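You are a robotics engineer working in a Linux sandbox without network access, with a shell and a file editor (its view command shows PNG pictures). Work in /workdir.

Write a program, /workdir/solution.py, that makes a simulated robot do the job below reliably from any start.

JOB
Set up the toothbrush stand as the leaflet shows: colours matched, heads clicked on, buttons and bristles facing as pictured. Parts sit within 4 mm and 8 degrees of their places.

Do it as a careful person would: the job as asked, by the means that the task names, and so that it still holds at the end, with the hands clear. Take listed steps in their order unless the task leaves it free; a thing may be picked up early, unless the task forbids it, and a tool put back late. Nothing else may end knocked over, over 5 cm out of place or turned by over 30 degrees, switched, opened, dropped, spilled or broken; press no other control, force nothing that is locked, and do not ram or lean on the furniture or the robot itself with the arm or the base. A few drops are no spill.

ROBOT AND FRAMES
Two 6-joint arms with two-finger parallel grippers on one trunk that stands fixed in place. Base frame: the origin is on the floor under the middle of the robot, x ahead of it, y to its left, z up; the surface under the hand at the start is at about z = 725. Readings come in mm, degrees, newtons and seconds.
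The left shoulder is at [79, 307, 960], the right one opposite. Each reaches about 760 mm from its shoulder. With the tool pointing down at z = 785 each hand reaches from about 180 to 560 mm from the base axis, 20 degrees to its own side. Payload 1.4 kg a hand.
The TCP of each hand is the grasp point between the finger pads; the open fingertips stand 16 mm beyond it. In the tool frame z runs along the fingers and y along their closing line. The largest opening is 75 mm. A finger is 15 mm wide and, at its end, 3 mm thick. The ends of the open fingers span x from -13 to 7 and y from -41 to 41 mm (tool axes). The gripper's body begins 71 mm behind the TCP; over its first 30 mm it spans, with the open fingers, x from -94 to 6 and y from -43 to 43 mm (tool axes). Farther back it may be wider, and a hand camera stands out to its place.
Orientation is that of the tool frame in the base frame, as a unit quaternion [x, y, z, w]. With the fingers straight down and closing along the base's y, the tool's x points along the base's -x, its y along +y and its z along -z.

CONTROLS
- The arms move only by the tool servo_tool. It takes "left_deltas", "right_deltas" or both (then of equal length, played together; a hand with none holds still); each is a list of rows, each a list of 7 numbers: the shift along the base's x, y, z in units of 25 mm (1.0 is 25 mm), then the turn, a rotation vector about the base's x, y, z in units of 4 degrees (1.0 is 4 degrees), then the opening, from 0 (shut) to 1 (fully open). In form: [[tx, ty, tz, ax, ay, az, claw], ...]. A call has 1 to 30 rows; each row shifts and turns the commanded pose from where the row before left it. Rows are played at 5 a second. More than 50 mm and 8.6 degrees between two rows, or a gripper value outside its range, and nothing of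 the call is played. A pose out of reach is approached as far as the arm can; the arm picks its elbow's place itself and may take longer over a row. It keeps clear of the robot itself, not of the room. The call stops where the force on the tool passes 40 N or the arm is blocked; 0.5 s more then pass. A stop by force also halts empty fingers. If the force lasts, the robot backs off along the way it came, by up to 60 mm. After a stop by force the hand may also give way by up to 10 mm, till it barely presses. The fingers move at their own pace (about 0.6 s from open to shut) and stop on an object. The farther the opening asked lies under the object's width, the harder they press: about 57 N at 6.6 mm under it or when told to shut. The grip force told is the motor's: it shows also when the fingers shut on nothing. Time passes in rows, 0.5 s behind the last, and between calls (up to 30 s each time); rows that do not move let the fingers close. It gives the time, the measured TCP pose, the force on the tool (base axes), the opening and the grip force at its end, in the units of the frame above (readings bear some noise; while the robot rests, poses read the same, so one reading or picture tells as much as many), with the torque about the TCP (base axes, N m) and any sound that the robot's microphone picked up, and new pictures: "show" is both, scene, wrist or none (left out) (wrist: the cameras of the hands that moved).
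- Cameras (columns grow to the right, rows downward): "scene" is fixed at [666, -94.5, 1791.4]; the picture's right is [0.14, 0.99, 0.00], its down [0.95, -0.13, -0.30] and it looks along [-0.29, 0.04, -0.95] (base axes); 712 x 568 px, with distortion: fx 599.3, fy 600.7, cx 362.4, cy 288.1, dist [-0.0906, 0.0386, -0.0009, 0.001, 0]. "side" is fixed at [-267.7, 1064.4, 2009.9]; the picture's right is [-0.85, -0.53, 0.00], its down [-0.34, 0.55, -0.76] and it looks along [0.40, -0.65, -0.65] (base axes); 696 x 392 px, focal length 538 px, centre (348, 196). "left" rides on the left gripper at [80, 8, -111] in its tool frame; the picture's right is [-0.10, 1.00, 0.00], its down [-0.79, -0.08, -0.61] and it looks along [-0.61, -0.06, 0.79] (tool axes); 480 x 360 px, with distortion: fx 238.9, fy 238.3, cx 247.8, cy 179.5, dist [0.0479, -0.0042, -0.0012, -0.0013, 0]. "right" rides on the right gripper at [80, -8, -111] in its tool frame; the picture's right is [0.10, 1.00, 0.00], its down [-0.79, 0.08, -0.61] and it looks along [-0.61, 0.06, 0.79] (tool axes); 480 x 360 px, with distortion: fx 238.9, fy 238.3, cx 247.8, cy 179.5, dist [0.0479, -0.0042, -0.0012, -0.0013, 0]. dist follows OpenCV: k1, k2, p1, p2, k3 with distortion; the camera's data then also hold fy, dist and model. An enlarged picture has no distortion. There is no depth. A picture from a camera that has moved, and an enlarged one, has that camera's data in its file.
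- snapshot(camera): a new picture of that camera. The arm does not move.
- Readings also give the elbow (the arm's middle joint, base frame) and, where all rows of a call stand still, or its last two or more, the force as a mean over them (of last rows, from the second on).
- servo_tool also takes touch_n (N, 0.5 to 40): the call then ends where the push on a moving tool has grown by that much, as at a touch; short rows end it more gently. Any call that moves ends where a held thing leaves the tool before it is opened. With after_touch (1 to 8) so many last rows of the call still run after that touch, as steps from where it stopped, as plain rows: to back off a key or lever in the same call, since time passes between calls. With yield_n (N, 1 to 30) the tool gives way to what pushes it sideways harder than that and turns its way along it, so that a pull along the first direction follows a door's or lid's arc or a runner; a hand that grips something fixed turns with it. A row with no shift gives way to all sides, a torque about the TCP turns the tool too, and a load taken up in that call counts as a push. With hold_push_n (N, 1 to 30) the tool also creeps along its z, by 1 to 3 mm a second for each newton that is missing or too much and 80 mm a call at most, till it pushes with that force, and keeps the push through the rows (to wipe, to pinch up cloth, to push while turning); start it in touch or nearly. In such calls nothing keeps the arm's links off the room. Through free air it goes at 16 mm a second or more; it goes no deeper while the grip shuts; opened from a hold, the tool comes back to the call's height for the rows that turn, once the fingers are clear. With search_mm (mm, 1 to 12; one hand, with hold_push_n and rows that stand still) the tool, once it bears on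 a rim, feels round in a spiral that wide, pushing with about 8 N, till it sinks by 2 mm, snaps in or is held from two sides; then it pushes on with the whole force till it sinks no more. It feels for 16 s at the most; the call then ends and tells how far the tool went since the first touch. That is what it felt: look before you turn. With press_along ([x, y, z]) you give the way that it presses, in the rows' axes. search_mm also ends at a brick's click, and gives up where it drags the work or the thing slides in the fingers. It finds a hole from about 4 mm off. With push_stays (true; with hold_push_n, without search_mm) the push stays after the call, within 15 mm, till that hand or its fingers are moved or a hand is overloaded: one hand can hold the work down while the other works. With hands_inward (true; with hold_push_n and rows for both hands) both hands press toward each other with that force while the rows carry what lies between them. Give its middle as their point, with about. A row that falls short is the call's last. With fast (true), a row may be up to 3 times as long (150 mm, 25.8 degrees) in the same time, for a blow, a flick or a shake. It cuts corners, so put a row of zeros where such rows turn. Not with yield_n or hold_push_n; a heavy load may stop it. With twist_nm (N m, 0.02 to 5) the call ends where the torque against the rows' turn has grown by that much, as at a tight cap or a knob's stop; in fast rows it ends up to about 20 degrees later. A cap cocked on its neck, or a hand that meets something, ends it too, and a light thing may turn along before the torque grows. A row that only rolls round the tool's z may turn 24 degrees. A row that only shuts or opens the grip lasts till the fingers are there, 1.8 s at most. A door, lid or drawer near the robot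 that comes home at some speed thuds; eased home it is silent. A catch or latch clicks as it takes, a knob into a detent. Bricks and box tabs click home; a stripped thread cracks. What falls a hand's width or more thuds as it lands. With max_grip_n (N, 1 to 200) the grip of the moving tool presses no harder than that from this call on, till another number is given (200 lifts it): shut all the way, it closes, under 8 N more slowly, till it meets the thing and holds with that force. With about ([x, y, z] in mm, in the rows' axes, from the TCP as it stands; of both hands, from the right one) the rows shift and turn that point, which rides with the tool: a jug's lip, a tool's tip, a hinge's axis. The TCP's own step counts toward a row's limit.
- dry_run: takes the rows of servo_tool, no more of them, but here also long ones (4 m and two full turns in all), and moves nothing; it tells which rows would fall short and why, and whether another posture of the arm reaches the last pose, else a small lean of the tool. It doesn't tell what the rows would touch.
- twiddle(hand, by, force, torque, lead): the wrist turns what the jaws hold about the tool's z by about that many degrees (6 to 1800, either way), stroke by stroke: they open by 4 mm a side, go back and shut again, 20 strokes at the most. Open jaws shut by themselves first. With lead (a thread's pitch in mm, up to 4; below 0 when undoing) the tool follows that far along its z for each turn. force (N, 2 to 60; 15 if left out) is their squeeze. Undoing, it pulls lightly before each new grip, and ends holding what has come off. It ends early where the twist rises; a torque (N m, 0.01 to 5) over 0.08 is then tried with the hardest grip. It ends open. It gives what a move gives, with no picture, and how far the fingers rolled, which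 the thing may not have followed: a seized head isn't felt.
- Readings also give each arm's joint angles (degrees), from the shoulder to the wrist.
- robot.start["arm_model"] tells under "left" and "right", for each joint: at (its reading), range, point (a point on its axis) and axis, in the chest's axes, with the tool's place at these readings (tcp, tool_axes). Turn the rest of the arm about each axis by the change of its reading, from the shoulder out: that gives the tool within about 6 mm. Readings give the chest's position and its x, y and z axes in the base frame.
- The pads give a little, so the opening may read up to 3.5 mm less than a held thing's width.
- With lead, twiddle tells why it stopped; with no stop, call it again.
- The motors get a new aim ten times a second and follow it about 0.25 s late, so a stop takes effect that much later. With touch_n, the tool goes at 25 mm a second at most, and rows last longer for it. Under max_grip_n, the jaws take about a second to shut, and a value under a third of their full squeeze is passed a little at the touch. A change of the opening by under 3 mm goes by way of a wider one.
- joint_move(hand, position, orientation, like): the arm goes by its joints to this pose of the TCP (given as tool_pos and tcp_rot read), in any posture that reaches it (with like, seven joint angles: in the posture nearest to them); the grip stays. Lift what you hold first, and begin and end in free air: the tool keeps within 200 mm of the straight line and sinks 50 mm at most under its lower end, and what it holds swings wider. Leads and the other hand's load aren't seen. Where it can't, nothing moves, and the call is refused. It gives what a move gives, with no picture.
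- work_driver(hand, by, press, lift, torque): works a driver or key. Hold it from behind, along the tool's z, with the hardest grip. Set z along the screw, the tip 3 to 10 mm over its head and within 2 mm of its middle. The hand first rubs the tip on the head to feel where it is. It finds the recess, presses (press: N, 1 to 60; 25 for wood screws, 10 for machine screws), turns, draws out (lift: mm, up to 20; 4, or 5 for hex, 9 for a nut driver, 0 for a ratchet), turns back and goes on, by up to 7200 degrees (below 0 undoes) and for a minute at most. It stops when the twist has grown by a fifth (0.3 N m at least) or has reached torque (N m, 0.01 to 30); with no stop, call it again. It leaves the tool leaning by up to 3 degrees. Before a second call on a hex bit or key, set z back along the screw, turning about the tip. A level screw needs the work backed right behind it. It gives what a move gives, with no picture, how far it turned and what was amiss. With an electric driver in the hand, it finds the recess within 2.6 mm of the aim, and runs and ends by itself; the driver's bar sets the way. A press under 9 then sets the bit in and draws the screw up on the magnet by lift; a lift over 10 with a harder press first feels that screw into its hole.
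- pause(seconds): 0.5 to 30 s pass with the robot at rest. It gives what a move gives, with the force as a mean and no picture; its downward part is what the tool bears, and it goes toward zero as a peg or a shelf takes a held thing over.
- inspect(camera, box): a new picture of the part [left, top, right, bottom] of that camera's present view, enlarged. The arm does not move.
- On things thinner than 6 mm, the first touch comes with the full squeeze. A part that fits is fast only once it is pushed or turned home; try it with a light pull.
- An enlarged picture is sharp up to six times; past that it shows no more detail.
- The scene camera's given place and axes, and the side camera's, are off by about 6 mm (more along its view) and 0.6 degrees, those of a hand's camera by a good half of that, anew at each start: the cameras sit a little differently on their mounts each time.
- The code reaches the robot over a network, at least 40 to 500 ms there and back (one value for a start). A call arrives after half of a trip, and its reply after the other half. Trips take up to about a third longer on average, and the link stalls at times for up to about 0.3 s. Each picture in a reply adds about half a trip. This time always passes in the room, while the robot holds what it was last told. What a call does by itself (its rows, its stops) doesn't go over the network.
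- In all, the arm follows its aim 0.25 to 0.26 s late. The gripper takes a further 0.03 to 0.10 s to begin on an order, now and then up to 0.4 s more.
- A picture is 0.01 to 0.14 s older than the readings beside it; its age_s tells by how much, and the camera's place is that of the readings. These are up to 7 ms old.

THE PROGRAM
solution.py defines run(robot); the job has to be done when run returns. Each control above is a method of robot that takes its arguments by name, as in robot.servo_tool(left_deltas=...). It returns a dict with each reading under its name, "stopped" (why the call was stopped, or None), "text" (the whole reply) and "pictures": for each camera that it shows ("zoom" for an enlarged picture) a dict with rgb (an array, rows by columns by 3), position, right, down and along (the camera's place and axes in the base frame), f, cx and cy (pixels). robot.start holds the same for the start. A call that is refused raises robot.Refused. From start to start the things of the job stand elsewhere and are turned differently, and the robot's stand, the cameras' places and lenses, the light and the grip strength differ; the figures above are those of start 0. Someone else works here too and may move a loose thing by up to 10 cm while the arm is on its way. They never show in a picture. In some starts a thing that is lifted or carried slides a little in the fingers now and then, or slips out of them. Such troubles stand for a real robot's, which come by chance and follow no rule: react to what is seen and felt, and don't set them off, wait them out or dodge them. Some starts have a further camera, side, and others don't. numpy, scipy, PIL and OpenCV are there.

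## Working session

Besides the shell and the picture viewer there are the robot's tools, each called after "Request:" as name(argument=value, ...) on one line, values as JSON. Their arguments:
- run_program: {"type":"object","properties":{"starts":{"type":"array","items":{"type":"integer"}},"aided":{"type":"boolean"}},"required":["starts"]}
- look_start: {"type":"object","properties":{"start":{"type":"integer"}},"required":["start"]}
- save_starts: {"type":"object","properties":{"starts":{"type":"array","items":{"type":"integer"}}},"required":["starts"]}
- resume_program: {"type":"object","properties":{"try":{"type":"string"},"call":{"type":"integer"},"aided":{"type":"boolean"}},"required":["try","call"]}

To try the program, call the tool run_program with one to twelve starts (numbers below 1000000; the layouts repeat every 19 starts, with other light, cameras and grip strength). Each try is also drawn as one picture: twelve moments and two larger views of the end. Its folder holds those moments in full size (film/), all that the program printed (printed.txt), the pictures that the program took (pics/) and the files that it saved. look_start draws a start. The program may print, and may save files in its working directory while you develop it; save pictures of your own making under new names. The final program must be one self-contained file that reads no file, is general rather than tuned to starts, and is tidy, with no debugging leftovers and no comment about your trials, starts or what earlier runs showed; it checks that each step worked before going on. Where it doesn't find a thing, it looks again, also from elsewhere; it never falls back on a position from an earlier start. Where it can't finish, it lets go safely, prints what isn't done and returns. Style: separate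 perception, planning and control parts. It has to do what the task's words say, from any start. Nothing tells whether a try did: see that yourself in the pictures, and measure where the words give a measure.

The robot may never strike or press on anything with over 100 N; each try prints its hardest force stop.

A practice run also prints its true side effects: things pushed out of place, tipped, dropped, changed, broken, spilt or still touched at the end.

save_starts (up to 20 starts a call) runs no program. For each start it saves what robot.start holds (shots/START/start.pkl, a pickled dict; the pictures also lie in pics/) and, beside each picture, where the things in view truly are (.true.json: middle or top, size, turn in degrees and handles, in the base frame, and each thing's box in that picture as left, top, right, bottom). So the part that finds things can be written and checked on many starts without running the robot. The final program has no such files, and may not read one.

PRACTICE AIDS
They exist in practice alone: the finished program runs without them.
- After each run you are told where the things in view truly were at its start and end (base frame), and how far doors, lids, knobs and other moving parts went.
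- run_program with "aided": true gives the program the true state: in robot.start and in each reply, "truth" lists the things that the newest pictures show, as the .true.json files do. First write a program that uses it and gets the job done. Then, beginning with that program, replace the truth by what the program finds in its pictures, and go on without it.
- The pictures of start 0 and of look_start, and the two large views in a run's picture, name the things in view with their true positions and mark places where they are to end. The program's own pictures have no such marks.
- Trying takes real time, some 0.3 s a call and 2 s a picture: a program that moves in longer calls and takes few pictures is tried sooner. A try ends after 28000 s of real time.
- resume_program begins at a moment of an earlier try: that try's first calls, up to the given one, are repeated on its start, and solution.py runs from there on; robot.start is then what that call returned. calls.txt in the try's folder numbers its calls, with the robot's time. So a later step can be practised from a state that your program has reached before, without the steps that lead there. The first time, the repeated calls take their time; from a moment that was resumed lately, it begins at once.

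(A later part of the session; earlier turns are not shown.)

```bash
cd /workdir; ls; ls dev; wc -l src/*.py; cat src/10_geometry.py src/20_models.py src/30_belief.py
```

```text
dev
pics
runs
shots
solution.py
src
start0
tmp
__pycache__
armov.py
bench.py
brief.sh
btnfit.py
calib.py
ctl.py
data.py
dbg1.py
drops.json
droptest.py
dump.py
ed.py
exp1.py
exp2.py
feas.py
feas2.py
harness.py
headfit.py
inhand.py
kin.py
lag.py
lag2.py
layout.py
load.py
lyingtest.py
offline.py
pic.py
resume.py
rim.py
searchtest.py
shape.json
shape.py
sheet.py
show.sh
stripes.py
stripes_data.py
topdown.py
tracer.py
track.py
tufteval.py
tufteval2.py
tufts.py
use.sh
worst.py
yawbad.py
yawtest.py
yawtest2.py
   179 src/10_geometry.py
   182 src/20_models.py
   167 src/30_belief.py
   354 src/40_vision.py
   434 src/50_scene.py
   241 src/60_reach.py
   195 src/62_transfer.py
   139 src/64_stand.py
   105 src/70_driver.py
   396 src/80_worker.py
   216 src/90_job.py
  2608 total
import contextlib
import functools
import itertools

import cv2
import numpy as np
from scipy import ndimage
from scipy.sparse.csgraph import dijkstra
from scipy.spatial import ConvexHull, KDTree
from scipy.spatial.distance import cdist
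from scipy.spatial.transform import Rotation

# =====================================================================
# Geometry. Poses are 4 x 4 matrices in mm; a twist is (shift, turn in rad).
# =====================================================================

DEG = np.pi / 180
UP = np.array([0.0, 0.0, 1.0])
CORNERS = np.array(list(itertools.product((-1.0, 1.0), repeat=3)))


def norm(vectors):
    return np.linalg.norm(vectors, axis=-1)


def unit(vectors):
    return vectors / np.maximum(norm(vectors), 1e-9)[..., None]


def wrap(degrees):
    return (degrees + 180) % 360 - 180


def frame(rotation=np.eye(3), position=(0, 0, 0)):
    rotation, position = np.asarray(rotation, float), np.asarray(position, float)
    pose = np.zeros(np.broadcast_shapes(rotation.shape[:-2], position.shape[:-1]) + (4, 4))
    pose[..., :3, :3], pose[..., :3, 3], pose[..., 3, 3] = rotation, position, 1
    return pose


def shift(x=0.0, y=0.0, z=0.0):
    return frame(position=np.stack(np.broadcast_arrays(x, y, z), -1))


def turn(axis, degrees):
    """Pose turned about axis 'x', 'y' or 'z'; degrees may be an array."""
    angle = np.asarray(degrees, float) * DEG
    i, j = {'x': (1, 2), 'y': (2, 0), 'z': (0, 1)}[axis]
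    pose = np.tile(np.eye(4), angle.shape + (1, 1))
    pose[..., i, i] = pose[..., j, j] = np.cos(angle)
    pose[..., j, i], pose[..., i, j] = np.sin(angle), -np.sin(angle)
    return pose


def inverse(pose):
    back = np.swapaxes(pose[..., :3, :3], -1, -2)
    return frame(back, -(back @ pose[..., :3, 3:])[..., 0])


def apply(pose, points):
    """Points (n, 3) carried by one pose or by each of a stack of poses."""
    return points @ np.swapaxes(pose[..., :3, :3], -1, -2) + pose[..., None, :3, 3]


def from_twist(twist):
    return frame(Rotation.from_rotvec(twist[3:]).as_matrix(), twist[:3])


def to_twist(pose):
    return np.r_[pose[:3, 3], Rotation.from_matrix(pose[:3, :3]).as_rotvec()]


def adjoint(pose):
    """Carries a twist from the pose's own axes into those it is given in."""
    rotation = pose[:3, :3]
    matrix = np.zeros((6, 6))
    matrix[:3, :3] = matrix[3:, 3:] = rotation
    matrix[:3, 3:] = np.cross(pose[:3, 3], rotation.T).T
    return matrix


def gap_between(a, b):
    """Shift (mm) and rotation vector (degrees) from pose a to pose b, in base axes."""
    return b[:3, 3] - a[:3, 3], Rotation.from_matrix(b[:3, :3] @ a[:3, :3].T).as_rotvec() / DEG


def moved(pose, offset=(0, 0, 0), rotation=(0, 0, 0)):
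    """The pose shifted, and turned about its own origin, in base axes."""
    spin = Rotation.from_rotvec(np.asarray(rotation, float) * DEG).as_matrix()
    return frame(spin @ pose[..., :3, :3], pose[..., :3, 3] + offset)


def yaw_of(pose):
    return np.arctan2(pose[..., 1, 0], pose[..., 0, 0]) / DEG


def unturned(pose, like):
    """The pose, turned about its own z so as to lie nearest to another."""
    return pose @ turn('z', yaw_of(inverse(pose) @ like))


def lean_of(pose):
    return np.arccos(np.clip(pose[..., 2, 2], -1, 1)) / DEG


def laid_flat(pose, lean):
    """The nearest attitude with this lean."""
    return unturned(turn('z', np.arctan2(pose[1, 2], pose[0, 2]) / DEG + 90) @ turn('x', lean), pose)


def spread(xy, z, lean, yaw):
    """Standard deviations of a twist from mm and degrees."""
    return np.array([xy, xy, z, lean * DEG, lean * DEG, yaw * DEG])


def carried(deviation, pose):
    """The covariance of a twist whose standard deviations are given in the axes of this pose."""
    root = adjoint(pose) * deviation
    return root @ root.T


# ---------------------------------------------------------------------
# The arms: base yaw, shoulder, elbow, wrist pitch, wrist yaw, roll (degrees)
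# ---------------------------------------------------------------------

HANDS = ('left', 'right')
OTHER = {'left': 'right', 'right': 'left'}
ARM_BASE = {'left': np.array([60.0, 300.0, 960.0]), 'right': np.array([60.0, -300.0, 960.0])}
SHOULDER, UPPER_ARM, FOREARM, WRIST, HAND = 20.0, 264.0, (245.0, 60.0), 74.0, (166.3, 44.0)
JOINT_AXES = 'zyyyzx'
JOINT_LOW = np.array([-148, -88, -88, -88, -88, -118])
JOINT_HIGH = np.array([148, 118, 85, 88, 88, 118])
LINKS = [shift(SHOULDER), shift(z=UPPER_ARM), shift(FOREARM[0], 0, FOREARM[1]), shift(WRIST), shift(),
         shift(HAND[0], 0, -HAND[1]) @ turn('y', 90)]


def arm_frames(hand, joints):
    """The frames of the six joints and, last, the tool."""
    pose, frames = frame(position=ARM_BASE[hand]), []
    for index, (axis, link) in enumerate(zip(JOINT_AXES, LINKS)):
        pose = pose @ turn(axis, joints[..., index])
        frames.append(pose)
        pose = pose @ link
    return frames + [pose]


def arm_jacobian(hand, joints):
    """Twist of the tool in its own axes for one radian of each joint."""
    *frames, tool = arm_frames(hand, joints)
    axes = np.array([pose[:3, 'xyz'.index(axis)] for pose, axis in zip(frames, JOINT_AXES)])
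    levers = tool[:3, 3] - np.array([pose[:3, 3] for pose in frames])
    return np.vstack([(np.cross(axes, levers) @ tool[:3, :3]).T, (axes @ tool[:3, :3]).T])


def arm_joints(hand, tool):
    """Joint angles for tool poses, and how far (mm) the wrist is inside its reach."""
    centre = tool[..., :3, 3] - HAND[1] * tool[..., :3, 0] - HAND[0] * tool[..., :3, 2] - ARM_BASE[hand]
    yaw = np.arctan2(centre[..., 1], centre[..., 0]) / DEG
    wrist = turn('z', -yaw) @ tool @ turn('y', -90)
    pitch = np.arctan2(-wrist[..., 2, 0], wrist[..., 0, 0])
    swing = np.arcsin(np.clip(wrist[..., 1, 0], -1, 1))
    roll = np.arctan2(-wrist[..., 1, 2], wrist[..., 1, 1])
    out = norm(centre[..., :2]) - SHOULDER - WRIST * np.cos(pitch)
    up = centre[..., 2] + WRIST * np.sin(pitch)
    span, forearm = np.hypot(out, up), np.hypot(*FOREARM)
    rise = np.arctan2(up, out) + np.arccos(np.clip(
        (UPPER_ARM ** 2 + span ** 2 - forearm ** 2) / (2 * UPPER_ARM * span), -1, 1))
    slope = np.arctan2(FOREARM[1], FOREARM[0]) - np.arctan2(up - UPPER_ARM * np.sin(rise),
                                                            out - UPPER_ARM * np.cos(rise))
    shoulder = np.pi / 2 - rise
    joints = np.stack([yaw * DEG, shoulder, slope - shoulder, pitch - slope, swing, roll], -1) / DEG
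    return wrap(joints), UPPER_ARM + forearm - span


def tool_pose(position, heading, tilt):
    """Fingers down, leaning forward by tilt toward the heading, closing level."""
    return frame((turn('z', heading) @ turn('y', 180 - np.asarray(tilt)))[..., :3, :3], position)


# =====================================================================
# Models: every thing is a list of convex solids in its own frame, with the
# origin in the middle of its foot, z up and the front toward -y.
# =====================================================================

TABLE_Z = 725.0
COLOURS = ('green', 'orange', 'purple')


class Solid:
    """A convex solid of one colour. The outline of a traced one is matched in pictures."""

    def __init__(self, colour, points, traced=True):
        hull = ConvexHull(points)
        self.colour, self.traced = colour, traced
        self.points = np.asarray(points, float)[hull.vertices]
        self.planes = np.unique(hull.equations.round(4), axis=0)
        self.centre = (self.points.min(0) + self.points.max(0)) / 2
        self.radius = norm(self.points - self.centre).max()

    def cloud(self):
        """Points all over the surface, some millimetres apart."""
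        spacing, points = np.clip(self.radius / 22, 5, 12), [self.points]
        for a, b, c in self.points[ConvexHull(self.points).simplices]:
            u, v = np.meshgrid(*[np.linspace(0, 1, int(1.5 * norm(end - a) / spacing) + 2) for end in (b, c)])
            points.append(a + np.c_[u[u + v < 1.001], v[u + v < 1.001]] @ [b - a, c - a])
        points = np.vstack(points)
        return points[np.unique((points / spacing).round(), axis=0, return_index=True)[1]]

    def bounds(self):
        """A few planes that enclose the solid."""
        if len(self.planes) <= 26:
            return self.planes
        normals = unit(np.array([n for n in itertools.product((-1, 0, 1), repeat=3) if any(n)], float))
        return np.c_[normals, -(normals @ self.points.T).max(1)]

    def entry(self, origin, rays):
        """Where each unit ray from the origin enters the solid; inf where it misses."""
        depth = np.full(len(rays), np.inf)
        offset = self.centre - origin
        near = offset @ offset - (rays @ offset) ** 2 < self.radius ** 2
        if near.any():
            slope = rays[near] @ self.planes[:, :3].T
            reach = -(self.planes[:, :3] @ origin + self.planes[:, 3]) / np.where(slope == 0, 1e-9, slope)
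            enter = np.where(slope < 0, reach, -np.inf).max(1)
            leave = np.where(slope >= 0, reach, np.inf).min(1)
            depth[near] = np.where((enter < leave) & (enter > 0), enter, np.inf)
        return depth


def lathe(colour, profile, pose=np.eye(4), traced=True):
    """Solid of revolution from (radius, height) pairs."""
    angles = np.linspace(0, 2 * np.pi, 48 if traced else 12, endpoint=False)
    rims = [np.c_[radius * np.cos(angles), radius * np.sin(angles), np.full(len(angles), z)]
            for radius, z in profile]
    return Solid(colour, apply(pose, np.vstack(rims)), traced)


def block(colour, xs, ys, zs, traced=True):
    return Solid(colour, np.array(list(itertools.product(xs, ys, zs)), float), traced)


def plate(colour, length, width, bottom, top, bevel):
    cuts = ((bevel, 0, bevel), (0, bevel, bevel), (bevel, bevel, 0))
    return Solid(colour, np.array([(sx * (length / 2 - dx), sy * (width / 2 - dy), z) for dx, dy, dz in cuts
                                   for sx in (-1, 1) for sy in (-1, 1) for z in (bottom + dz, top - dz)]))


def facing_front(z):
    """Pose whose z points to the front at this height."""
    return shift(z=z) @ turn('x', 90)


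SOCKET_X = {'green': -117.5, 'orange': -62.5, 'purple': -7.5, 'white': 47.5}
PEG_X, STAND_FLOOR, RIM_TOP, SOCKET_TOP, PEG_TOP = 112.5, 12.0, 17.0, 35.0, 60.0
HOLDER_X, HOLDER_FLOOR, HOLDER_TOP = (-65.0, 0.0, 65.0), 6.0, 20.0
RACK_X, RACK_Y, RACK_FLOOR, RACK_TOP = (-50.0, 0.0, 50.0), 27.5, 8.0, 22.0
SHOULDER_Z, NECK_Z, HANDLE_TOP, BUTTON_Z, DISC_Z = 122.0, 130.0, 148.0, 81.4, 64.2


def stand_solids():
    sockets = [lathe(colour, [(radius, STAND_FLOOR), (radius, SOCKET_TOP)], shift(x))
               for (colour, x), radius in zip(SOCKET_X.items(), (18.7, 18.7, 18.7, 19.2))]
    return [plate('slate', 305, 80, 0, STAND_FLOOR, 1.5), *sockets,
            lathe('slate', [(33, STAND_FLOOR), (33, RIM_TOP)], shift(PEG_X), traced=False),
            lathe('steel', [(6, STAND_FLOOR), (6, PEG_TOP)], shift(PEG_X), traced=False)]


def holder_solids():
    cups = [lathe('white', [(19, 4), (19, HOLDER_TOP)], shift(x), traced=False) for x in HOLDER_X]
    return [plate('white', 200, 70, 1, 4, 0.5), *cups]


def rack_solids():
    pegs = [lathe('white', [(2.5, RACK_FLOOR), (2.5, RACK_TOP)], shift(x, y), traced=False)
            for x in RACK_X for y in (-RACK_Y, RACK_Y)]
    return [plate('sky', 150, 100, RACK_FLOOR - 3, RACK_FLOOR, 1), *pegs]


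def handle_solids(colour):
    return [lathe(colour, [(13.5, 0), (13.5, 90), (12, 110.5), (9.4, SHOULDER_Z)]),
            lathe('white', [(5, SHOULDER_Z), (5, NECK_Z - 1), (4, NECK_Z)]),
            lathe('steel', [(1.9, NECK_Z), (1.9, HANDLE_TOP)], traced=False),
            lathe('white', [(5.25, 13.4), (5.25, 14.2)], facing_front(BUTTON_Z))]


def ring_solids(colour):
    return [lathe(colour, [(9, 0), (9, 8)])]


def head_solids():
    return [lathe('white', [(7.1, 0), (6.45, 21), (3.9, 32.4)]), lathe('white', [(3.9, 32.4), (3.1, 70.3)]),
            lathe('white', [(6.3, -1), (6.3, 4.2)], facing_front(DISC_Z)),
            lathe('bristle', [(6.1, 4.2), (6.1, 12.7)], facing_front(DISC_Z))]


def plain_head_solids():
    """A head that may face any way."""
    return [head_solids()[0], lathe('white', [(3.9, 32.4), (3.35, 57)]), lathe('bristle', [(13, 57), (13, 71)], traced=False)]


def tuft_solids():
    """A head's bristles tuft by tuft: a white core, and around it twelve of which every third is white."""
    tufts = [('blue' if angle % 90 else 'white', 4.87, angle) for angle in range(0, 360, 30)]
    tufts += [('white', 2.4, angle) for angle in range(30, 360, 60)] + [('white', 0, 0)]
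    return [lathe(colour, [(1.05, 4.9), (1.05, 12.3)], facing_front(DISC_Z) @ turn('z', angle) @ shift(radius), False)
            for colour, radius, angle in tufts]


def dispenser_solids():
    return [lathe('white', [(14, 0), (14, 33)]), lathe('teal', [(14, 33), (14, 43)]),
            lathe('white', [(14, 43), (14, 95), (12, 98)]), lathe('teal', [(12, 98), (12, 107.5), (9.2, 116)])]


def beaker_solids():
    return [lathe('yellow', [(28, 0), (23.8, 75), (23, 76)])]


def leaflet_solids():
    return [Solid('white', np.array([(x, y, z) for x in (-210, 210) for y, z in ((0, 0), (193, 0), (135, 265))]), False)]


def finger_solids(side, offset=0.0):
    """One finger in the tool's axes with its pad at y = side * offset."""
    def piece(sections, traced):
        return Solid('dark', np.array([(x, side * (y + offset), z) for z, xs, ys in sections for x in xs for y in ys]),
                     traced)

    knuckle, middle = (-12, (-31, 6.5), (0, 6.7)), (-40, (-58, 6.5), (1.8, 18.5))
    return [piece([(16, (-3.5, 5.5), (0.3, 2.3)), (14.5, (-6, 6.5), (0, 3)), knuckle], True),
            piece([knuckle, middle], False),
            piece([middle, (-53, (-90, 6.5), (2.6, 24)), (-66, (-94, 6.5), (3, 24))], False)]


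def hand_solids(hand):
    """The gripper without its fingers, and the camera on its stalk, in the tool's axes."""
    y = 8 if hand == 'left' else -8
    camera = apply(shift(80, y, -111) @ turn('y', -38), np.array(list(itertools.product((-13, 13), (-13, 13), (-22, 6)))))
    return [block('dark', (-94, 8), (-43, 43), (-101, -66), traced=False),
            block('dark', (-98, -14), (-30, 30), (-200, -101), traced=False),
            block('dark', (-14, 66), (min(y, 0) - 6, max(y, 0) + 6), (-128, -106), traced=False),
            Solid('dark', camera, False)]


FINGER_SOLIDS = {side: finger_solids(side) for side in (-1, 1)}
FINGERTIP = np.array([point for point in FINGER_SOLIDS[1][0].points if point[2] > 14])


def placed_fingers(tool, opening):
    return [(solid, tool @ shift(y=side * opening / 2)) for side, solids in FINGER_SOLIDS.items() for solid in solids]


# Upper arm, forearm and wrist, each with the number of the joint frame that carries it.
ARM_SOLIDS = [(1, block('dark', (-38, 38), (-45, 45), (-30, 300), traced=False)),
              (2, block('dark', (-35, 280), (-42, 42), (20, 98), traced=False)),
              (3, block('dark', (-35, 112), (-38, 38), (-32, 98), traced=False))]
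BEAM = block('dark', (20, 152), (-432, 432), (798, 862), traced=False)      # the front of what carries the arms
ARM_FOOT = lathe('dark', [(72, -98), (72, 45)], traced=False)               # an arm's own camera must stay out of this


# =====================================================================
# Perception, part 1: one Kalman filter over the errors of the arms and the
# cameras and over the poses of all things.
# =====================================================================


class Node:
    """A frame that hangs on a parent (None: the room) and may have solids."""

    def __init__(self, name, local, parent=None, solids=()):
        self.name, self.local, self.parent, self.solids = name, local, parent, list(solids)
        self.slots = None

    @property
    def pose(self):
        return self.local if self.parent is None else self.parent.pose @ self.local

    def jacobian(self, size):
        """Twist of this frame, in its own axes, for a change of each state."""
        matrix = np.zeros((6, size))
        if self.parent is not None:
            matrix += adjoint(inverse(self.local)) @ self.parent.jacobian(size)
        if self.slots is not None:
            matrix[:, self.slots] += np.eye(6)
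        return matrix

    def correct(self, change):
        self.local = self.local @ from_twist(change)

    @property
    def root(self):
        return self if self.parent is None else self.parent.root

    def rides_on(self, node):
        return self is node or (self.parent is not None and self.parent.rides_on(node))


class Hand(Node):
    """The true tool frame. Its states are the joints' offsets, a steady error and a drifting error in base
    axes, and the play of the base joint."""

    DEVIATION = np.r_[np.full(6, 1.6 * DEG), spread(6.5, 6.5, 0.6, 0.6), spread(1.6, 1.6, 0.25, 0.25), 0.1 * DEG]

    def __init__(self, name, reading):
        super().__init__(name, reading, solids=hand_solids(name))
        self.errors, self.reading, self.opening, self.held = np.zeros(len(self.DEVIATION)), reading, 0.0, None

    def _bend(self, joints):
        """How far the joints truly are from what their motors read."""
        pitch, bend = joints[..., 1:4].sum(-1) * DEG, np.zeros(joints.shape) + self.errors[:6] / DEG
        bend[..., 0] += self.errors[18] / DEG
        bend[..., 3] += 0.8 * np.cos(pitch)
        bend[..., 4] -= 0.84 * np.sin(pitch) * np.sin(joints[..., 4] * DEG)
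        return bend

    def frames_at(self, joints):
        """The true frames of the links and, last, of the tool at these motor readings."""
        error = self.errors[6:12] + self.errors[12:18]
        return [moved(pose, error[:3], error[3:] / DEG) for pose in arm_frames(self.name, joints + self._bend(joints))]

    def joints_for(self, poses):
        """What the motors must read for the tool to be truly at these poses; nan where it is out of reach."""
        error = self.errors[6:12] + self.errors[12:18]
        joints, slack = arm_joints(self.name, moved(poses, -error[:3], -error[3:] / DEG))
        joints = joints - self._bend(joints - self._bend(joints))
        return np.where(slack[..., None] > 0, joints, np.nan)

    @property
    def joints(self):
        return arm_joints(self.name, self.reading)[0]

    def jacobian(self, size):
        joints = arm_jacobian(self.name, self.joints + self._bend(self.joints))
        base = adjoint(frame(self.local[:3, :3].T))
        matrix = np.zeros((6, size))
        matrix[:, self.slots] = np.hstack([joints, base, base, joints[:, :1]])
        return matrix

    def correct(self, change):
        self.errors = self.errors + change
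        self.local = self.frames_at(self.joints)[-1]

    def take_reading(self, reading, belief):
        offset, rotation = gap_between(self.reading, reading)
        self.reading = reading
        way = norm(offset) + 3 * norm(rotation)
        keep = np.ones(len(self.errors))
        if way > 0.6:
            keep[12:18], keep[18] = np.exp(-way / 400), np.exp(-way / 1.5)
        belief.fade(self, keep, self.DEVIATION)
        self.correct((keep - 1) * self.errors)

    def fingers(self):
        return finger_solids(-1, self.opening / 2) + finger_solids(1, self.opening / 2)

    def placed(self, joints=None, opening=None):
        """All solids of this arm with their poses, as it is now or at other readings."""
        frames = self.frames_at(self.joints if joints is None else joints)
        return ([(solid, frames[link]) for link, solid in ARM_SOLIDS] + [(solid, frames[-1]) for solid in self.solids]
                + placed_fingers(frames[-1], self.opening if opening is None else opening))


class Belief:
    def __init__(self):
        self.nodes, self.covariance = [], np.zeros((0, 0))

    def add(self, node, deviation):
        size = len(self.covariance)
        node.slots = np.arange(size, size + len(deviation))
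        self.covariance = np.pad(self.covariance, (0, len(deviation)))
        self.nodes.append(node)
        self.loosen(node, deviation)
        return node

    def loosen(self, node, deviation):
        """Adds doubt, given as standard deviations or as a covariance."""
        self.covariance[np.ix_(node.slots, node.slots)] += deviation if deviation.ndim == 2 else np.diag(deviation ** 2)

    def fade(self, node, keep, deviation):
        """Keeps only a share of what is known of each of the node's states."""
        self.covariance[node.slots, :] *= keep[:, None]
        self.covariance[:, node.slots] *= keep
        self.loosen(node, deviation * np.sqrt(1 - keep ** 2))

    def reset(self, node, parent, local, deviation):
        """Forgets all that was known of a node and starts it anew."""
        node.parent, node.local = parent, local
        self.fade(node, np.zeros(6), np.zeros(6))
        self.loosen(node, deviation)

    def relative(self, node, reference):
        """Pose of the node in the reference's frame (None: the room), with its Jacobian."""
        size = len(self.covariance)
        if reference is None:
            return node.pose, node.jacobian(size)
        pose = inverse(reference.pose) @ node.pose
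        return pose, node.jacobian(size) - adjoint(inverse(pose)) @ reference.jacobian(size)

    def doubt(self, node, reference):
        jacobian = self.relative(node, reference)[1]
        return jacobian @ self.covariance @ jacobian.T

    def hang(self, node, parent, change=np.eye(4)):
        """From now on the node moves with this parent; it stays where it is, but for a change in its own axes."""
        local, jacobian = self.relative(node, parent)
        node.parent, node.local, jacobian = parent, local @ change, adjoint(inverse(change)) @ jacobian
        self.covariance[node.slots, :] = jacobian @ self.covariance
        self.covariance[:, node.slots] = self.covariance @ jacobian.T

    def update(self, jacobian, information, pull):
        """Takes in a measurement of jacobian @ state, given as information and information @ value."""
        shared = self.covariance @ jacobian.T
        gain = shared @ np.linalg.inv(np.eye(len(pull)) + information @ jacobian @ shared)
        change = gain @ pull
        self.covariance -= gain @ information @ shared.T
        self.covariance = (self.covariance + self.covariance.T) / 2
        for node in self.nodes:
            node.correct(change[node.slots])

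    def pin(self, node, reference, pose, deviation, axes=np.eye(4)):
        """Takes in that the node lies at this pose in the reference's frame. The deviations are along the node's own
        axes, or along others given in its frame."""
        now, jacobian = self.relative(node, reference)
        information = np.linalg.inv(carried(deviation, axes))
        self.update(jacobian, information, information @ to_twist(inverse(now) @ pose))
```

```bash
cd /workdir; cat src/90_job.py
```

```text
# =====================================================================
# The job: the leaflet's steps in their order, each checked by sight.
# =====================================================================

YAW_LIMIT, YAW_DOUBT = 4.0, 2.3             # degrees by which a front may be off, and to which that must be known


class Job:
    def __init__(self, robot):
        self.worker = Worker(robot)
        self.scene, self.things = self.worker.scene, self.worker.scene.things
        self.seats = {thing: seat for step in leaflet_steps(self.things) for thing, seat in step.items()}
        self.given_up, self.shaken = set(), False

    # ----- what is done -----

    def in_seat(self, thing):
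        """Whether the part is in or on its seat, whichever way it faces."""
        seat = self.seats[thing]
        if thing.lost or seat.base.lost or isinstance(thing.parent, Hand):
            return False
        error = inverse(seat.pose) @ thing.pose
        return norm(error[:2, 3]) < 3.5 and abs(error[2, 3]) < (12 if thing.kind == 'head' else 3.5) and lean_of(error) < 7

    def seated(self, thing):
        if not self.in_seat(thing) or (thing.kind == 'head' and thing not in self.worker.clicked):
            return False
        return thing.round or (thing.faced and abs(yaw_of(inverse(self.seats[thing].pose) @ thing.pose)) < YAW_LIMIT)

    def open_parts(self):
        return [thing for thing in self.seats if not self.seated(thing)]

    # ----- looking -----

    def find(self, thing):
        """Looks again, from ever other sides, until it is known where the thing is and whether it stands."""
        worker, tried = self.worker, [np.array([1.0, 0, 0])]

        def look_there():
            known = np.transpose(tried + [clue.side(thing.pose) for clue in thing.clues])
            points = apply(thing.pose, np.array([solid.centre for solid in thing.solids]))
            way = worker.look_at(thing, points, (200, 400), lambda ways: 10 * (
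                np.maximum((ways @ known).max(1) - 0.7, 0) + np.maximum(0.55 - ways[:, 2], 0)))
            tried.extend([] if way is None else [way])

        def look_over():
            self.scene.belief.hang(thing, None)
            worker.look_over_table(thing)

        def confirm():
            count = self.scene.count
            worker.driver.look_closely('scene', thing.surroundings(), search=True)
            for _ in range(3):
                if thing.glimpsed and not thing.lost:
                    count = self.scene.count
                    look_there()
            if thing.glimpsed:
                thing.question(count)
                thing.refuted += [thing.pose] if thing.lost else []

        looks = [look_over, worker.look_around]
        if thing.seen:
            looks = [look_there] * (thing.known + (thing.parent is not None)) + looks + [look_there, look_over, look_there]
        for look in looks:
            if thing.lost:
                look()
            if thing.glimpsed and not thing.lost:
                confirm()
                thing.glimpsed = False
        thing.clues, thing.refuted = [], []
        if thing.lost:
            thing.known = False
            raise Trouble(f'the {thing.name} is not to be found')

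    def find_front(self, thing):
        """Looks at a standing part from its sides until its button or bristles show."""
        tried = [np.array([1.0, 0, 0])]
        for _ in range(4):
            if not thing.faced and not thing.lost:
                way = self.worker.look_at(thing, apply(thing.pose, thing.solids[-1].centre[None] * UP), (150, 320),
                                          lambda ways: 3 * (ways @ np.transpose(tried)).max(1) + 2 * ways[:, 2] ** 2)
                tried.extend([] if way is None else [way])

    def check_front(self, thing):
        """Makes sure which way a part in its seat faces."""
        for attempt in range(4):
            self.find_front(thing)
            if not thing.faced or self.scene.belief.doubt(thing, self.things['stand'])[5, 5] < (YAW_DOUBT * DEG) ** 2:
                return
            self.worker.look_at_front(thing, attempt)

    # ----- acting -----

    def carry(self, thing, seat, keep_clear=np.zeros((0, 3))):
        """One move of a part: into its seat, or to a spot on the table."""
        if not isinstance(thing.parent, Hand):
            if thing.lying:
                self.scene.settle(thing)
            transfer = Transfer(self.scene, thing, seat, keep_clear)
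            cost, *taking = transfer.taking()
            if np.isfinite(cost):
                self.worker.take(thing, *taking)
            elif thing.kind == 'ring' and np.isfinite((drawing := transfer.drawing())[0]):
                return self.worker.draw_in(thing, *drawing[1:])
            elif seat and (neighbour := transfer.neighbour()):
                return self.carry(neighbour, None, apply(shift(*thing.pose[:3, 3]), 90 * CORNERS))
            else:
                raise Trouble(f'the hands can\'t bring the {thing.name} to its place')
        transfer = Transfer(self.scene, thing, seat, keep_clear)
        cost, place = transfer.setting()
        if not np.isfinite(cost):
            cost, place = transfer.laying() if thing.lying else Transfer(self.scene, thing, None, keep_clear).setting()
        if not np.isfinite(cost):
            raise Trouble(f'no place for the {thing.name}')
        self.worker.put(thing, place)

    def advance(self, thing):
        """Looks at how things stand and makes the next move for this part; False once none is needed."""
        seat = self.seats[thing]
        for each in (self.things['stand'], seat.base, *self.scene.known(), thing):
            if (each.lost or each.glimpsed) and not isinstance(each.parent, Hand):
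                self.find(each)
        if self.in_seat(thing):
            if thing.parent is not seat.base:
                self.scene.belief.hang(thing, seat.base)
            if not thing.round:
                self.check_front(thing)
            if self.seated(thing):
                return False
            cost, *twisting = Transfer(self.scene, thing, seat).twisting()
            if not np.isfinite(cost) or not thing.faced:
                raise Trouble(f'the {thing.name} can\'t be turned to face the right way')
            self.worker.twist(thing, seat, *twisting)
        else:
            if not isinstance(thing.parent, Hand) and not thing.lying:
                self.find_front(thing)
            self.carry(thing, seat)
        self.worker.driver.look('scene')
        return True

    def persist(self, act):
        """Acts until the act asks for no further turn; after trouble it begins again from what is seen then."""
        troubles = []
        for _ in range(16):
            try:
                if self.shaken:
                    self.worker.recover()
                    self.shaken = False
                if not act():
                    return True
            except (Trouble, ValueError) as trouble:
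                print(f'Trouble: {trouble}.')
                self.shaken = True
                troubles.append(str(trouble))
                if troubles.count(str(trouble)) > (1 if 'found' in str(trouble) else 3):
                    break
        return False

    def arrange_stand(self):
        """Slides the stand to where the hands reach its seats, if that is worth it."""
        for thing in self.things.values():
            if thing.kind != 'leaflet' and thing.lost:
                self.find(thing)
        self.put_down()
        for thing in self.scene.known('handle'):
            self.find_front(thing)
        slides = Slides(self.scene, self.seats, self.open_parts())
        path = slides.best()
        for start, goal, in_the_way in path:
            for thing in in_the_way:
                self.carry(thing, None, slides.swept(path))
            cost, name, grasp = slides.grasp(start, goal)
            if not np.isfinite(cost):
                raise Trouble('the stand can\'t be gripped')
            self.worker.slide(name, grasp, slides.places[goal])

    def put_down(self):
        """Sets what the hands still hold on a free spot of the table."""
        for hand in self.worker.hands.values():
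            if hand.held:
                self.carry(hand.held, None)

    def free_hands(self):
        if not self.persist(self.put_down):
            self.persist(self.worker.let_go)

    def fit_all(self):
        for thing, seat in self.seats.items():
            ready = seat.base.known and (seat.base not in self.seats or self.in_seat(seat.base))
            if ready and thing not in self.given_up and not self.persist(lambda: self.advance(thing)):
                self.given_up.add(thing)
                self.free_hands()

    def inspect(self):
        """Doubts all that was fitted, and looks at it anew with the arms aside."""
        self.worker.park(*HANDS)
        for thing in self.seats:
            if self.in_seat(thing):
                self.scene.belief.loosen(thing, spread(0.3, 0.5, 0.3, 3))
        self.worker.driver.look('scene')
        self.worker.driver.look_closely('scene', np.vstack([thing.span() for thing in (self.things['stand'], *self.seats)]))

    def run(self):
        self.persist(self.worker.look_around)
        self.persist(self.arrange_stand)
        self.free_hands()
        self.fit_all()
        self.persist(self.inspect)
        self.fit_all()
        self.persist(lambda: self.worker.park(*HANDS))
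        left = ', '.join(thing.name for thing in self.open_parts())
        print(f'Not done: {left}.' if left else 'The stand is set up.')


def run(robot):
    Job(robot).run()
```

```bash
cd /workdir; cat src/80_worker.py
```

```text
# =====================================================================
# Control, part 2: the skills. Each checks its result and raises Trouble if
# it did not work.
# =====================================================================

SIDE = {'left': 1, 'right': -1}
# Places of the left hand as (x, y, z, heading, tilt), above everything on the table; the right one mirrors them.
PARKED = (230, 500, 1030, 45, 20)
ROUND_VIEWS = [(330, 150, 1010, -25, 5), (300, 380, 1010, 10, 0), (321, 300, 1020, 0, 20)]
# For each kind: the height over its seat where the close fit begins, and how exactly (mm) it is brought there.
FITS = {'handle': (23, 1.0), 'dispenser': (23, 1.0), 'beaker': (5, 1.2), 'ring': (8, 0.7), 'head': (18, 0.6)}
PECKS = [(0, 0), (0, 0), (1.8, 0), (-1.8, 0), (0, 1.8), (0, -1.8), (3.4, 0), (-3.4, 0)]
HOME = {'handle': 2.8, 'dispenser': 2.8, 'beaker': 4.0, 'ring': 2.8, 'head': 2.8}     # lower than this is seated
SEAT_PUSHES, CLICK_PUSHES = (3, 6), (9, 13, 19)                 # N, tried in turn


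def posture(name, x, y, z, heading, tilt):
    return arm_joints(name, tool_pose((x, SIDE[name] * y, z), SIDE[name] * heading, tilt))[0]


class Worker:
    def __init__(self, robot):
        self.scene = Scene(robot.start)
        self.driver, self.hands, self.belief = Driver(robot, self.scene), self.scene.hands, self.scene.belief
        self.fixed_cameras = [camera for camera in self.scene.cameras if camera not in HANDS]
        self.clicked = set()
        for camera in ('scene', *HANDS):
            self.scene.see(camera, robot.start['pictures'][camera])

    # ----- getting about -----

    def own_way(self, name, goal):
        hand = self.hands[name]
        return Space(self.scene, name).way(goal, hand.opening if hand.held else max(hand.opening, self.driver.claw[name]))

    def way(self, name, goal):
        """A way to a posture; the other arm is parked if there is none past it."""
        if np.isnan(goal).any():
            raise Trouble(f'a pose is out of the {name} arm\'s reach')
        way = self.own_way(name, goal)
        if way is None and (aside := self.own_way(OTHER[name], posture(OTHER[name], *PARKED))) is not None:
            self.driver.play({OTHER[name]: aside})
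            way = self.own_way(name, goal)
        if way is None:
            raise Trouble(f'no free way for the {name} arm')
        return way

    def park(self, *names):
        for name in names:
            if np.abs(self.hands[name].joints - posture(name, *PARKED)).max() > 5:
                self.driver.play({name: self.way(name, posture(name, *PARKED))})

    def make_room(self, name, pose):
        """Parks the other arm if it is near this hand's work."""
        other, joints = self.hands[OTHER[name]], self.hands[name].joints_for(pose[None])
        alone = Space(self.scene, name, *self.scene.known())
        if norm(other.pose[:3, 3] - pose[:3, 3]) < 220 or not alone.gaps(np.nan_to_num(joints), OPEN)[0] > FAR - 1:
            self.park(other.name)

    def approach(self, name, goal, watched):
        """Goes to a pose that depends on the watched things, and looks at them once more before it gets there."""
        hand = self.hands[name]
        for _ in range(3):
            pose, count = goal(), self.scene.count
            self.make_room(name, pose)
            way = self.way(name, hand.joints_for(pose))
            far = np.nonzero(norm(hand.frames_at(way)[-1][:, :3, 3] - pose[:3, 3]) > 70)[0]
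            halt = far[-1] + 2 if len(far) else 0
            if halt:
                self.driver.play({name: way[:halt]})
                self.check_hold(name)
            self.driver.look(name)
            self.check_seen(watched, count)
            offset, rotation = gap_between(pose, goal())
            if norm(offset) < 14 and norm(rotation) < 6:
                rest = moved(hand.frames_at(way[halt:])[-1], offset)
                return self.driver.move(name, [*rest[:-1], goal()], 30)
            if norm(offset) > 40 or norm(rotation) > 25:
                break
        raise Trouble('the work has moved')

    # ----- looking -----

    def look_around(self):
        """Both hands look over the whole table, and so do the fixed cameras."""
        if self.scene.edges is not None:
            self.park(*HANDS)
        for name, hand in self.hands.items():
            if not hand.held:
                self.driver.claw[name] = SHUT
        for view in (*ROUND_VIEWS, PARKED):
            self.driver.play({name: [posture(name, *view)] for name in HANDS}, 40)
            for camera in self.fixed_cameras if view is PARKED else HANDS:
                self.driver.look(camera)
        if not self.scene.things['leaflet'].known:
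            self.scene.find_table()
            self.scene.find_leaflet()

    def look_over_table(self, thing):
        """With the arms aside, the scene camera goes over the table in enlarged pictures until it shows the thing."""
        self.park(*HANDS)
        self.driver.look('scene')
        tiles = [(x, y, TABLE_Z) for x in (300, 520, 740) for y in np.linspace(-520, 520, 5)]
        corners = np.array([(x, y, 0) for x in (-130, 130) for y in (-160, 160)])
        for middle in [np.r_[thing.pose[:2, 3], TABLE_Z], *sorted(tiles, key=lambda tile: norm(tile - thing.pose[:3, 3]))]:
            if thing.lost:
                self.driver.look_closely('scene', middle + corners, search=True)

    def look_at(self, thing, points, ranges, wish):
        """Brings a free hand's camera to a clear view of points of the thing; gives the direction it looked from."""
        options = [(*viewpoint(self.scene, name, points, [thing], ranges, wish), name)
                   for name, hand in self.hands.items() if not hand.held]
        _, joints, name = cheapest(options)
        if joints is None:
            return None
        self.driver.claw[name] = OPEN
        self.driver.play({name: self.way(name, joints)})
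        self.driver.look(name)
        if thing.seen:
            self.driver.look_closely(name, thing.surroundings() if thing.lost or thing.glimpsed else thing.span(), True)
        return unit(self.scene.cameras[name].pose[:3, 3] - points.mean(0))

    def look_at_front(self, thing, attempt):
        """Looks at a button or bristles from the front, at each attempt from another height."""
        rise = (0.35, 0.15, 0.55, 0.35)[attempt] * (1 if thing.kind == 'handle' else 2)
        best = unit(rise * thing.pose[:3, 2] - thing.pose[:3, 1])
        points = apply(thing.pose, thing.solids[-1].points[::12] * (1, 1.2, 1))
        self.look_at(thing, points, (150, 300), lambda ways: 10 * (1 - ways @ best) + 10 * np.square(ways @ thing.pose[:3, 0]))

    def second_view(self, name, points, shown):
        """Has the other hand's camera watch the points from across this hand's line of sight."""
        other, cameras, middle = OTHER[name], self.scene.cameras, points.mean(0)
        first = unit((cameras[name].pose[:3, 3] - middle) * (1, 1, 0))
        second = cameras[other].pose[:3, 3] - middle
        share = self.scene.clear_share(other, cameras[other].pose, points, self.scene.solids(*shown))
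        if share < 0.6 or norm(second) > 520 or abs(unit(second) @ first) > 0.7:
            joints = viewpoint(self.scene, other, points, shown, (260, 520),
                               lambda ways: 2 * np.square(ways @ first) + np.square(ways[:, 2]))[1]
            way = None if joints is None else Space(self.scene, other).way(joints, OPEN)
            if way is None:
                return []
            self.driver.claw[other] = OPEN
            self.driver.play({other: way})
        self.driver.look(other)
        return [other]

    def check_seen(self, things, since):
        for thing in things:
            if thing.lost and thing.missed > since:
                raise Trouble(f'the {thing.name} is not where it was')

    def align(self, name, goal, cameras, focus, tolerance, height, tries):
        """Looks closely and corrects until the tool is within the tolerance sideways, and in height."""
        hand = self.hands[name]
        for attempt in range(tries + 1):
            for camera in cameras:
                self.driver.look_closely(camera, focus())
            offset, rotation = gap_between(hand.pose, goal())
            if norm(offset) > 16 or norm(rotation) > 15:
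                raise Trouble('the work has shifted')
            if attempt == tries or (norm(offset[:2]) < tolerance and abs(offset[2]) < height and norm(rotation) < 1.5):
                return
            self.driver.move(name, [goal()], 3)

    # ----- taking -----

    def check_hold(self, name):
        hand = self.hands[name]
        if hand.held and hand.opening < GRIPS[hand.held.kind][0] - 8:
            raise Trouble(f'the {hand.held.name} is no longer in the fingers')

    def reach(self, thing, name, goal):
        """Brings the tool to a pose on a thing along its own z, by sight; goal gives it for a distance back."""
        count, focus = self.scene.count, thing.span
        self.approach(name, lambda: goal(BACK_OFF), [thing])
        try:
            self.driver.look(name)
            self.align(name, lambda: goal(BACK_OFF), [name], focus, 2.5, 5, 2)
            thing.question(count)
            if thing.lost:
                thing.glimpsed = thing.kind in LYING and thing.parent is None
                raise Trouble(f'the {thing.name} is not where it was')
            self.driver.move(name, [goal(BACK_OFF / 2), goal(8)], 8)
            self.align(name, lambda: goal(8), [name], focus, 1.8, 3, 1)
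            self.driver.move(name, [goal()], 2.5)
            self.align(name, goal, [name], focus, 1.2, 1.3 if thing.radius < 10 or thing.lying else 2, 2)
            self.check_seen([thing], count)
        except Trouble:
            self.withdraw(name)
            raise

    def grasp(self, thing, name, grasp):
        """Closes the fingers on a thing with the tool at this pose in its frame."""
        hand, (width, opening, *_), planned = self.hands[name], GRIPS[thing.kind], thing.pose
        any_yaw = thing.round or thing.lying or not thing.faced

        def goal(back=0.0):
            return (unturned(thing.pose, planned) if any_yaw else thing.pose) @ grasp @ shift(z=-back)

        self.driver.claw[name] = opening
        self.reach(thing, name, goal)
        if not -8 < self.driver.grip(name, SHUT) - width < 4:
            self.belief.loosen(thing, thing.slack())
            self.driver.grip(name, opening)
            self.withdraw(name)
            raise Trouble(f'the fingers did not close well on the {thing.name}')
        self.belief.hang(thing, hand)
        self.belief.loosen(thing, thing.slack() / 16)
        hand.held = thing

    def take(self, thing, name, grasp):
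        self.grasp(thing, name, grasp)
        self.clicked.discard(thing)
        start = self.hands[name].pose
        self.driver.move(name, [moved(start, LIFT * part * UP) for part in (0.3, 0.6, 1)], 6)
        self.check_hold(name)
        self.belief.loosen(thing, thing.slack() / 16)
        self.driver.look_closely(name, thing.span())

    def withdraw(self, name):
        """Draws the fingers back from between things."""
        hand = self.hands[name]
        postures = hand.joints_for(hand.pose @ shift(z=-np.linspace(0, BACK_OFF, 7)[1:]))
        self.driver.play({name: postures[np.isfinite(strain(postures))]}, 10)

    # ----- setting down -----

    def relax(self, name):
        """Takes all push off the tool."""
        self.driver.play({name: [self.hands[name].joints]}, 8, free=False)

    def release(self, name, place):
        """Lets go of a thing that rests at a place, and looks whether it stays there."""
        hand = self.hands[name]
        thing = hand.held
        self.relax(name)
        self.belief.hang(thing, place.base)
        self.belief.loosen(thing, spread(1.5, 2.5, 2, 4))
        if place.base:
            self.belief.pin(thing, place.base, unturned(place.local, thing.local), spread(0.4, 0.8, 0.8, 1e3))
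        elif not thing.lying:
            self.scene.settle(thing)
        hand.held, thing.glimpsed = None, False
        thing.question(self.scene.count)
        self.driver.grip(name, GRIPS[thing.kind][1])
        self.withdraw(name)
        self.driver.look(name)
        self.driver.look_closely(name, thing.span())

    def put(self, thing, place):
        name, hand = thing.parent.name, thing.parent
        planned = place.pose @ inverse(thing.local)
        any_yaw = thing.round or not thing.faced or lean_of(place.pose) > 45

        def goal(height, aside=(0, 0, 0)):
            pose = unturned(place.pose, planned @ thing.local) if any_yaw else place.pose
            return moved(pose @ inverse(thing.local), height * (pose[:3, 2] if place.base else UP) + aside)

        self.belief.loosen(thing, thing.slack() / 9)
        self.approach(name, lambda: goal(place.depth + 22), [place.base] if place.base else [])
        self.check_hold(name)
        self.belief.loosen(thing, thing.slack() / 9)
        self.driver.look(name)
        if place.base is None:
            self.align(name, lambda: goal(22), [name], thing.span, 6, 6, 1)
            self.driver.move(name, [goal(8)], 5)
            self.driver.move(name, [goal(-2)], 2, free=False)
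        else:
            try:
                self.insert(thing, place, goal)
            except Trouble:
                rise = max((goal(place.depth + 12) - hand.pose)[2, 3], 0)
                self.driver.move(name, [moved(hand.pose, rise * part * UP) for part in (0.3, 0.6, 1)], 6)
                raise
        self.release(name, place)

    def insert(self, thing, place, goal):
        """Lowers the held thing into its seat. Where it bears on the rim, it is lifted and tried again beside."""
        name, (gate, tolerance) = thing.parent.name, FITS[thing.kind]
        hand, count, cameras = self.hands[name], self.scene.count, [name]

        def height():
            return (inverse(place.pose) @ thing.pose)[2, 3]

        def focus():
            reach = thing.radius + 5
            seat = apply(place.pose, np.array([(x, y, -12) for x in (-reach, reach) for y in (-reach, reach)]))
            return np.vstack([thing.span(high=30), seat])

        if thing.kind in FRONTS:
            self.driver.look_closely(name, thing.span())
        if thing.kind in ('ring', 'head', 'beaker'):
            points = np.vstack([apply(place.pose, np.outer((-20, -10, 0, 8, 16), UP)), thing.pose[:3, 3]])
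            cameras = self.second_view(name, points, [thing, place.base]) + cameras
        if gate < place.depth - 1:
            self.driver.move(name, [goal(place.depth + 8)], 6)
            self.align(name, lambda: goal(place.depth + 8), cameras, focus, 2 * tolerance, 4, 3)
        forward, inside = unit(np.cross(hand.pose[:3, 1], UP)), max(gate - 5.5, gate / 2, HOME[thing.kind])
        self.driver.heard = ''
        for along, across in PECKS:
            aside = along * forward + across * np.cross(UP, forward)
            self.driver.move(name, [goal(gate + 6.5, aside)], 5)
            self.align(name, lambda: goal(gate + 6.5, aside), cameras, focus, tolerance, 3, 4)
            self.check_seen([place.base], count)
            self.driver.move(name, [goal(gate, aside), goal(max(gate - 10, -2), aside)], 2.5, free=False)
            if height() > inside:
                self.driver.move(name, [goal(max(gate - 10, 0), aside)], 4, force=-2.5 * UP, free=False)
            self.check_hold(name)
            if height() < inside and self.press_home(thing, lambda height: goal(height, aside), height):
                return
            self.relax(name)
            self.driver.move(name, [moved(hand.pose, (gate + 6.5 - height()) * UP)], 5, free=False)
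            self.belief.loosen(thing, thing.slack() / 16)
        raise Trouble(f'the {thing.name} does not go into its seat')

    def press_home(self, thing, goal, height):
        """Pushes a part that has entered its seat all the way down; a head, until it clicks."""
        name, home = thing.parent.name, HOME[thing.kind]
        if height() > home:
            self.driver.move(name, [goal(0 if thing.kind == 'head' else -2)], 4, free=False)
        for push in CLICK_PUSHES if thing.kind == 'head' else SEAT_PUSHES:
            if 'snap' in self.driver.heard or (thing.kind != 'head' and height() < home):
                break
            with contextlib.suppress(Trouble):
                self.driver.move(name, [goal(0)], 4, force=-push * UP, free=False)
        self.check_hold(name)
        if 'snap' not in self.driver.heard and height() > home:
            return False
        self.clicked.add(thing)
        return True

    # ----- turning, drawing and sliding -----

    def twist(self, thing, seat, name, grasp, angle):
        """Turns a part in its seat by an angle at most toward its front, and presses a loose head home."""
        self.grasp(thing, name, grasp)
        try:
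            wanted = np.clip(yaw_of(inverse(thing.pose) @ seat.pose), -abs(angle) - 5, abs(angle) + 5)
            poses = thing.pose @ turn('z', np.linspace(0, wanted, int(abs(wanted) / 5) + 2)[1:]) @ inverse(thing.local)
            self.driver.move(name, poses, 4, free=False)
            if thing not in self.clicked:
                self.driver.heard, pose = '', unturned(seat.pose, thing.pose) @ inverse(thing.local)
                self.press_home(thing, lambda height: moved(pose, height * UP), lambda: (inverse(seat.pose) @ thing.pose)[2, 3])
        finally:
            self.release(name, seat)

    def draw_in(self, ring, name, pose, way):
        """Sets the shut fingertips into a ring and draws it over the table."""
        hand, start = self.hands[name], ring.pose[:3, 3]
        self.driver.claw[name] = SHUT
        self.reach(ring, name, lambda back=0.0: moved(pose, ring.pose[:3, 3] - start + (back + 4) * UP))
        self.belief.hang(ring, hand)
        pressed = moved(hand.pose, -7 * UP)
        try:
            self.driver.move(name, [pressed], 2, free=False)
            self.driver.move(name, [moved(pressed, part * way) for part in np.linspace(0.1, 1, 10)], 5, free=False)
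        finally:
            self.belief.hang(ring, None)
            self.belief.loosen(ring, 4 * ring.slack() + np.diag(spread(0, 8, 3, 0) ** 2))
            self.scene.settle(ring)
            self.driver.move(name, [moved(hand.pose, BACK_OFF * part * UP) for part in (0.3, 0.6, 1)], 6)
        self.driver.look(name)

    def slide(self, name, grasp, goal):
        """Slides the stand over the table to a table pose."""
        stand, hand = self.scene.things['stand'], self.hands[name]
        self.grasp(stand, name, grasp)
        try:
            for _ in range(2):
                poses = sweep(table_pose(stand.pose), goal, 13)
                self.driver.move(name, poses[1:] @ inverse(poses[0]) @ hand.pose, 12, free=False)
                self.belief.loosen(stand, stand.slack() / 4)
                self.driver.look(name)
                miss = goal - table_pose(stand.pose)
                if norm(miss[:2]) < 12 and abs(wrap(miss[2])) < 5:
                    break
        finally:
            self.release(name, Place(None, stand.pose))

    def let_go(self):
        """The last resort: lowers what the hands hold until it rests on something, and opens."""
        for name, hand in self.hands.items():
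            if hand.held:
                drop = np.linspace(0, hand.held.span()[:, 2].min() - TABLE_Z, 12)
                postures = hand.joints_for(moved(hand.pose, -np.outer(drop, UP)))
                with contextlib.suppress(Trouble):
                    self.driver.play({name: postures[np.isfinite(strain(postures, GRACE))]}, 5, free=False, touch_n=8)
                self.release(name, Place(None, hand.held.pose))

    def recover(self):
        """After trouble: notes what is no longer in the fingers, and looks at how things stand."""
        for name, hand in self.hands.items():
            if hand.held and self.driver.grip(name, SHUT) < GRIPS[hand.held.kind][0] - 8:
                self.belief.reset(hand.held, None, shift(*hand.pose[:2, 3], TABLE_Z), np.zeros(6))
                hand.held.known, hand.held = False, None
        self.driver.look('scene')
```

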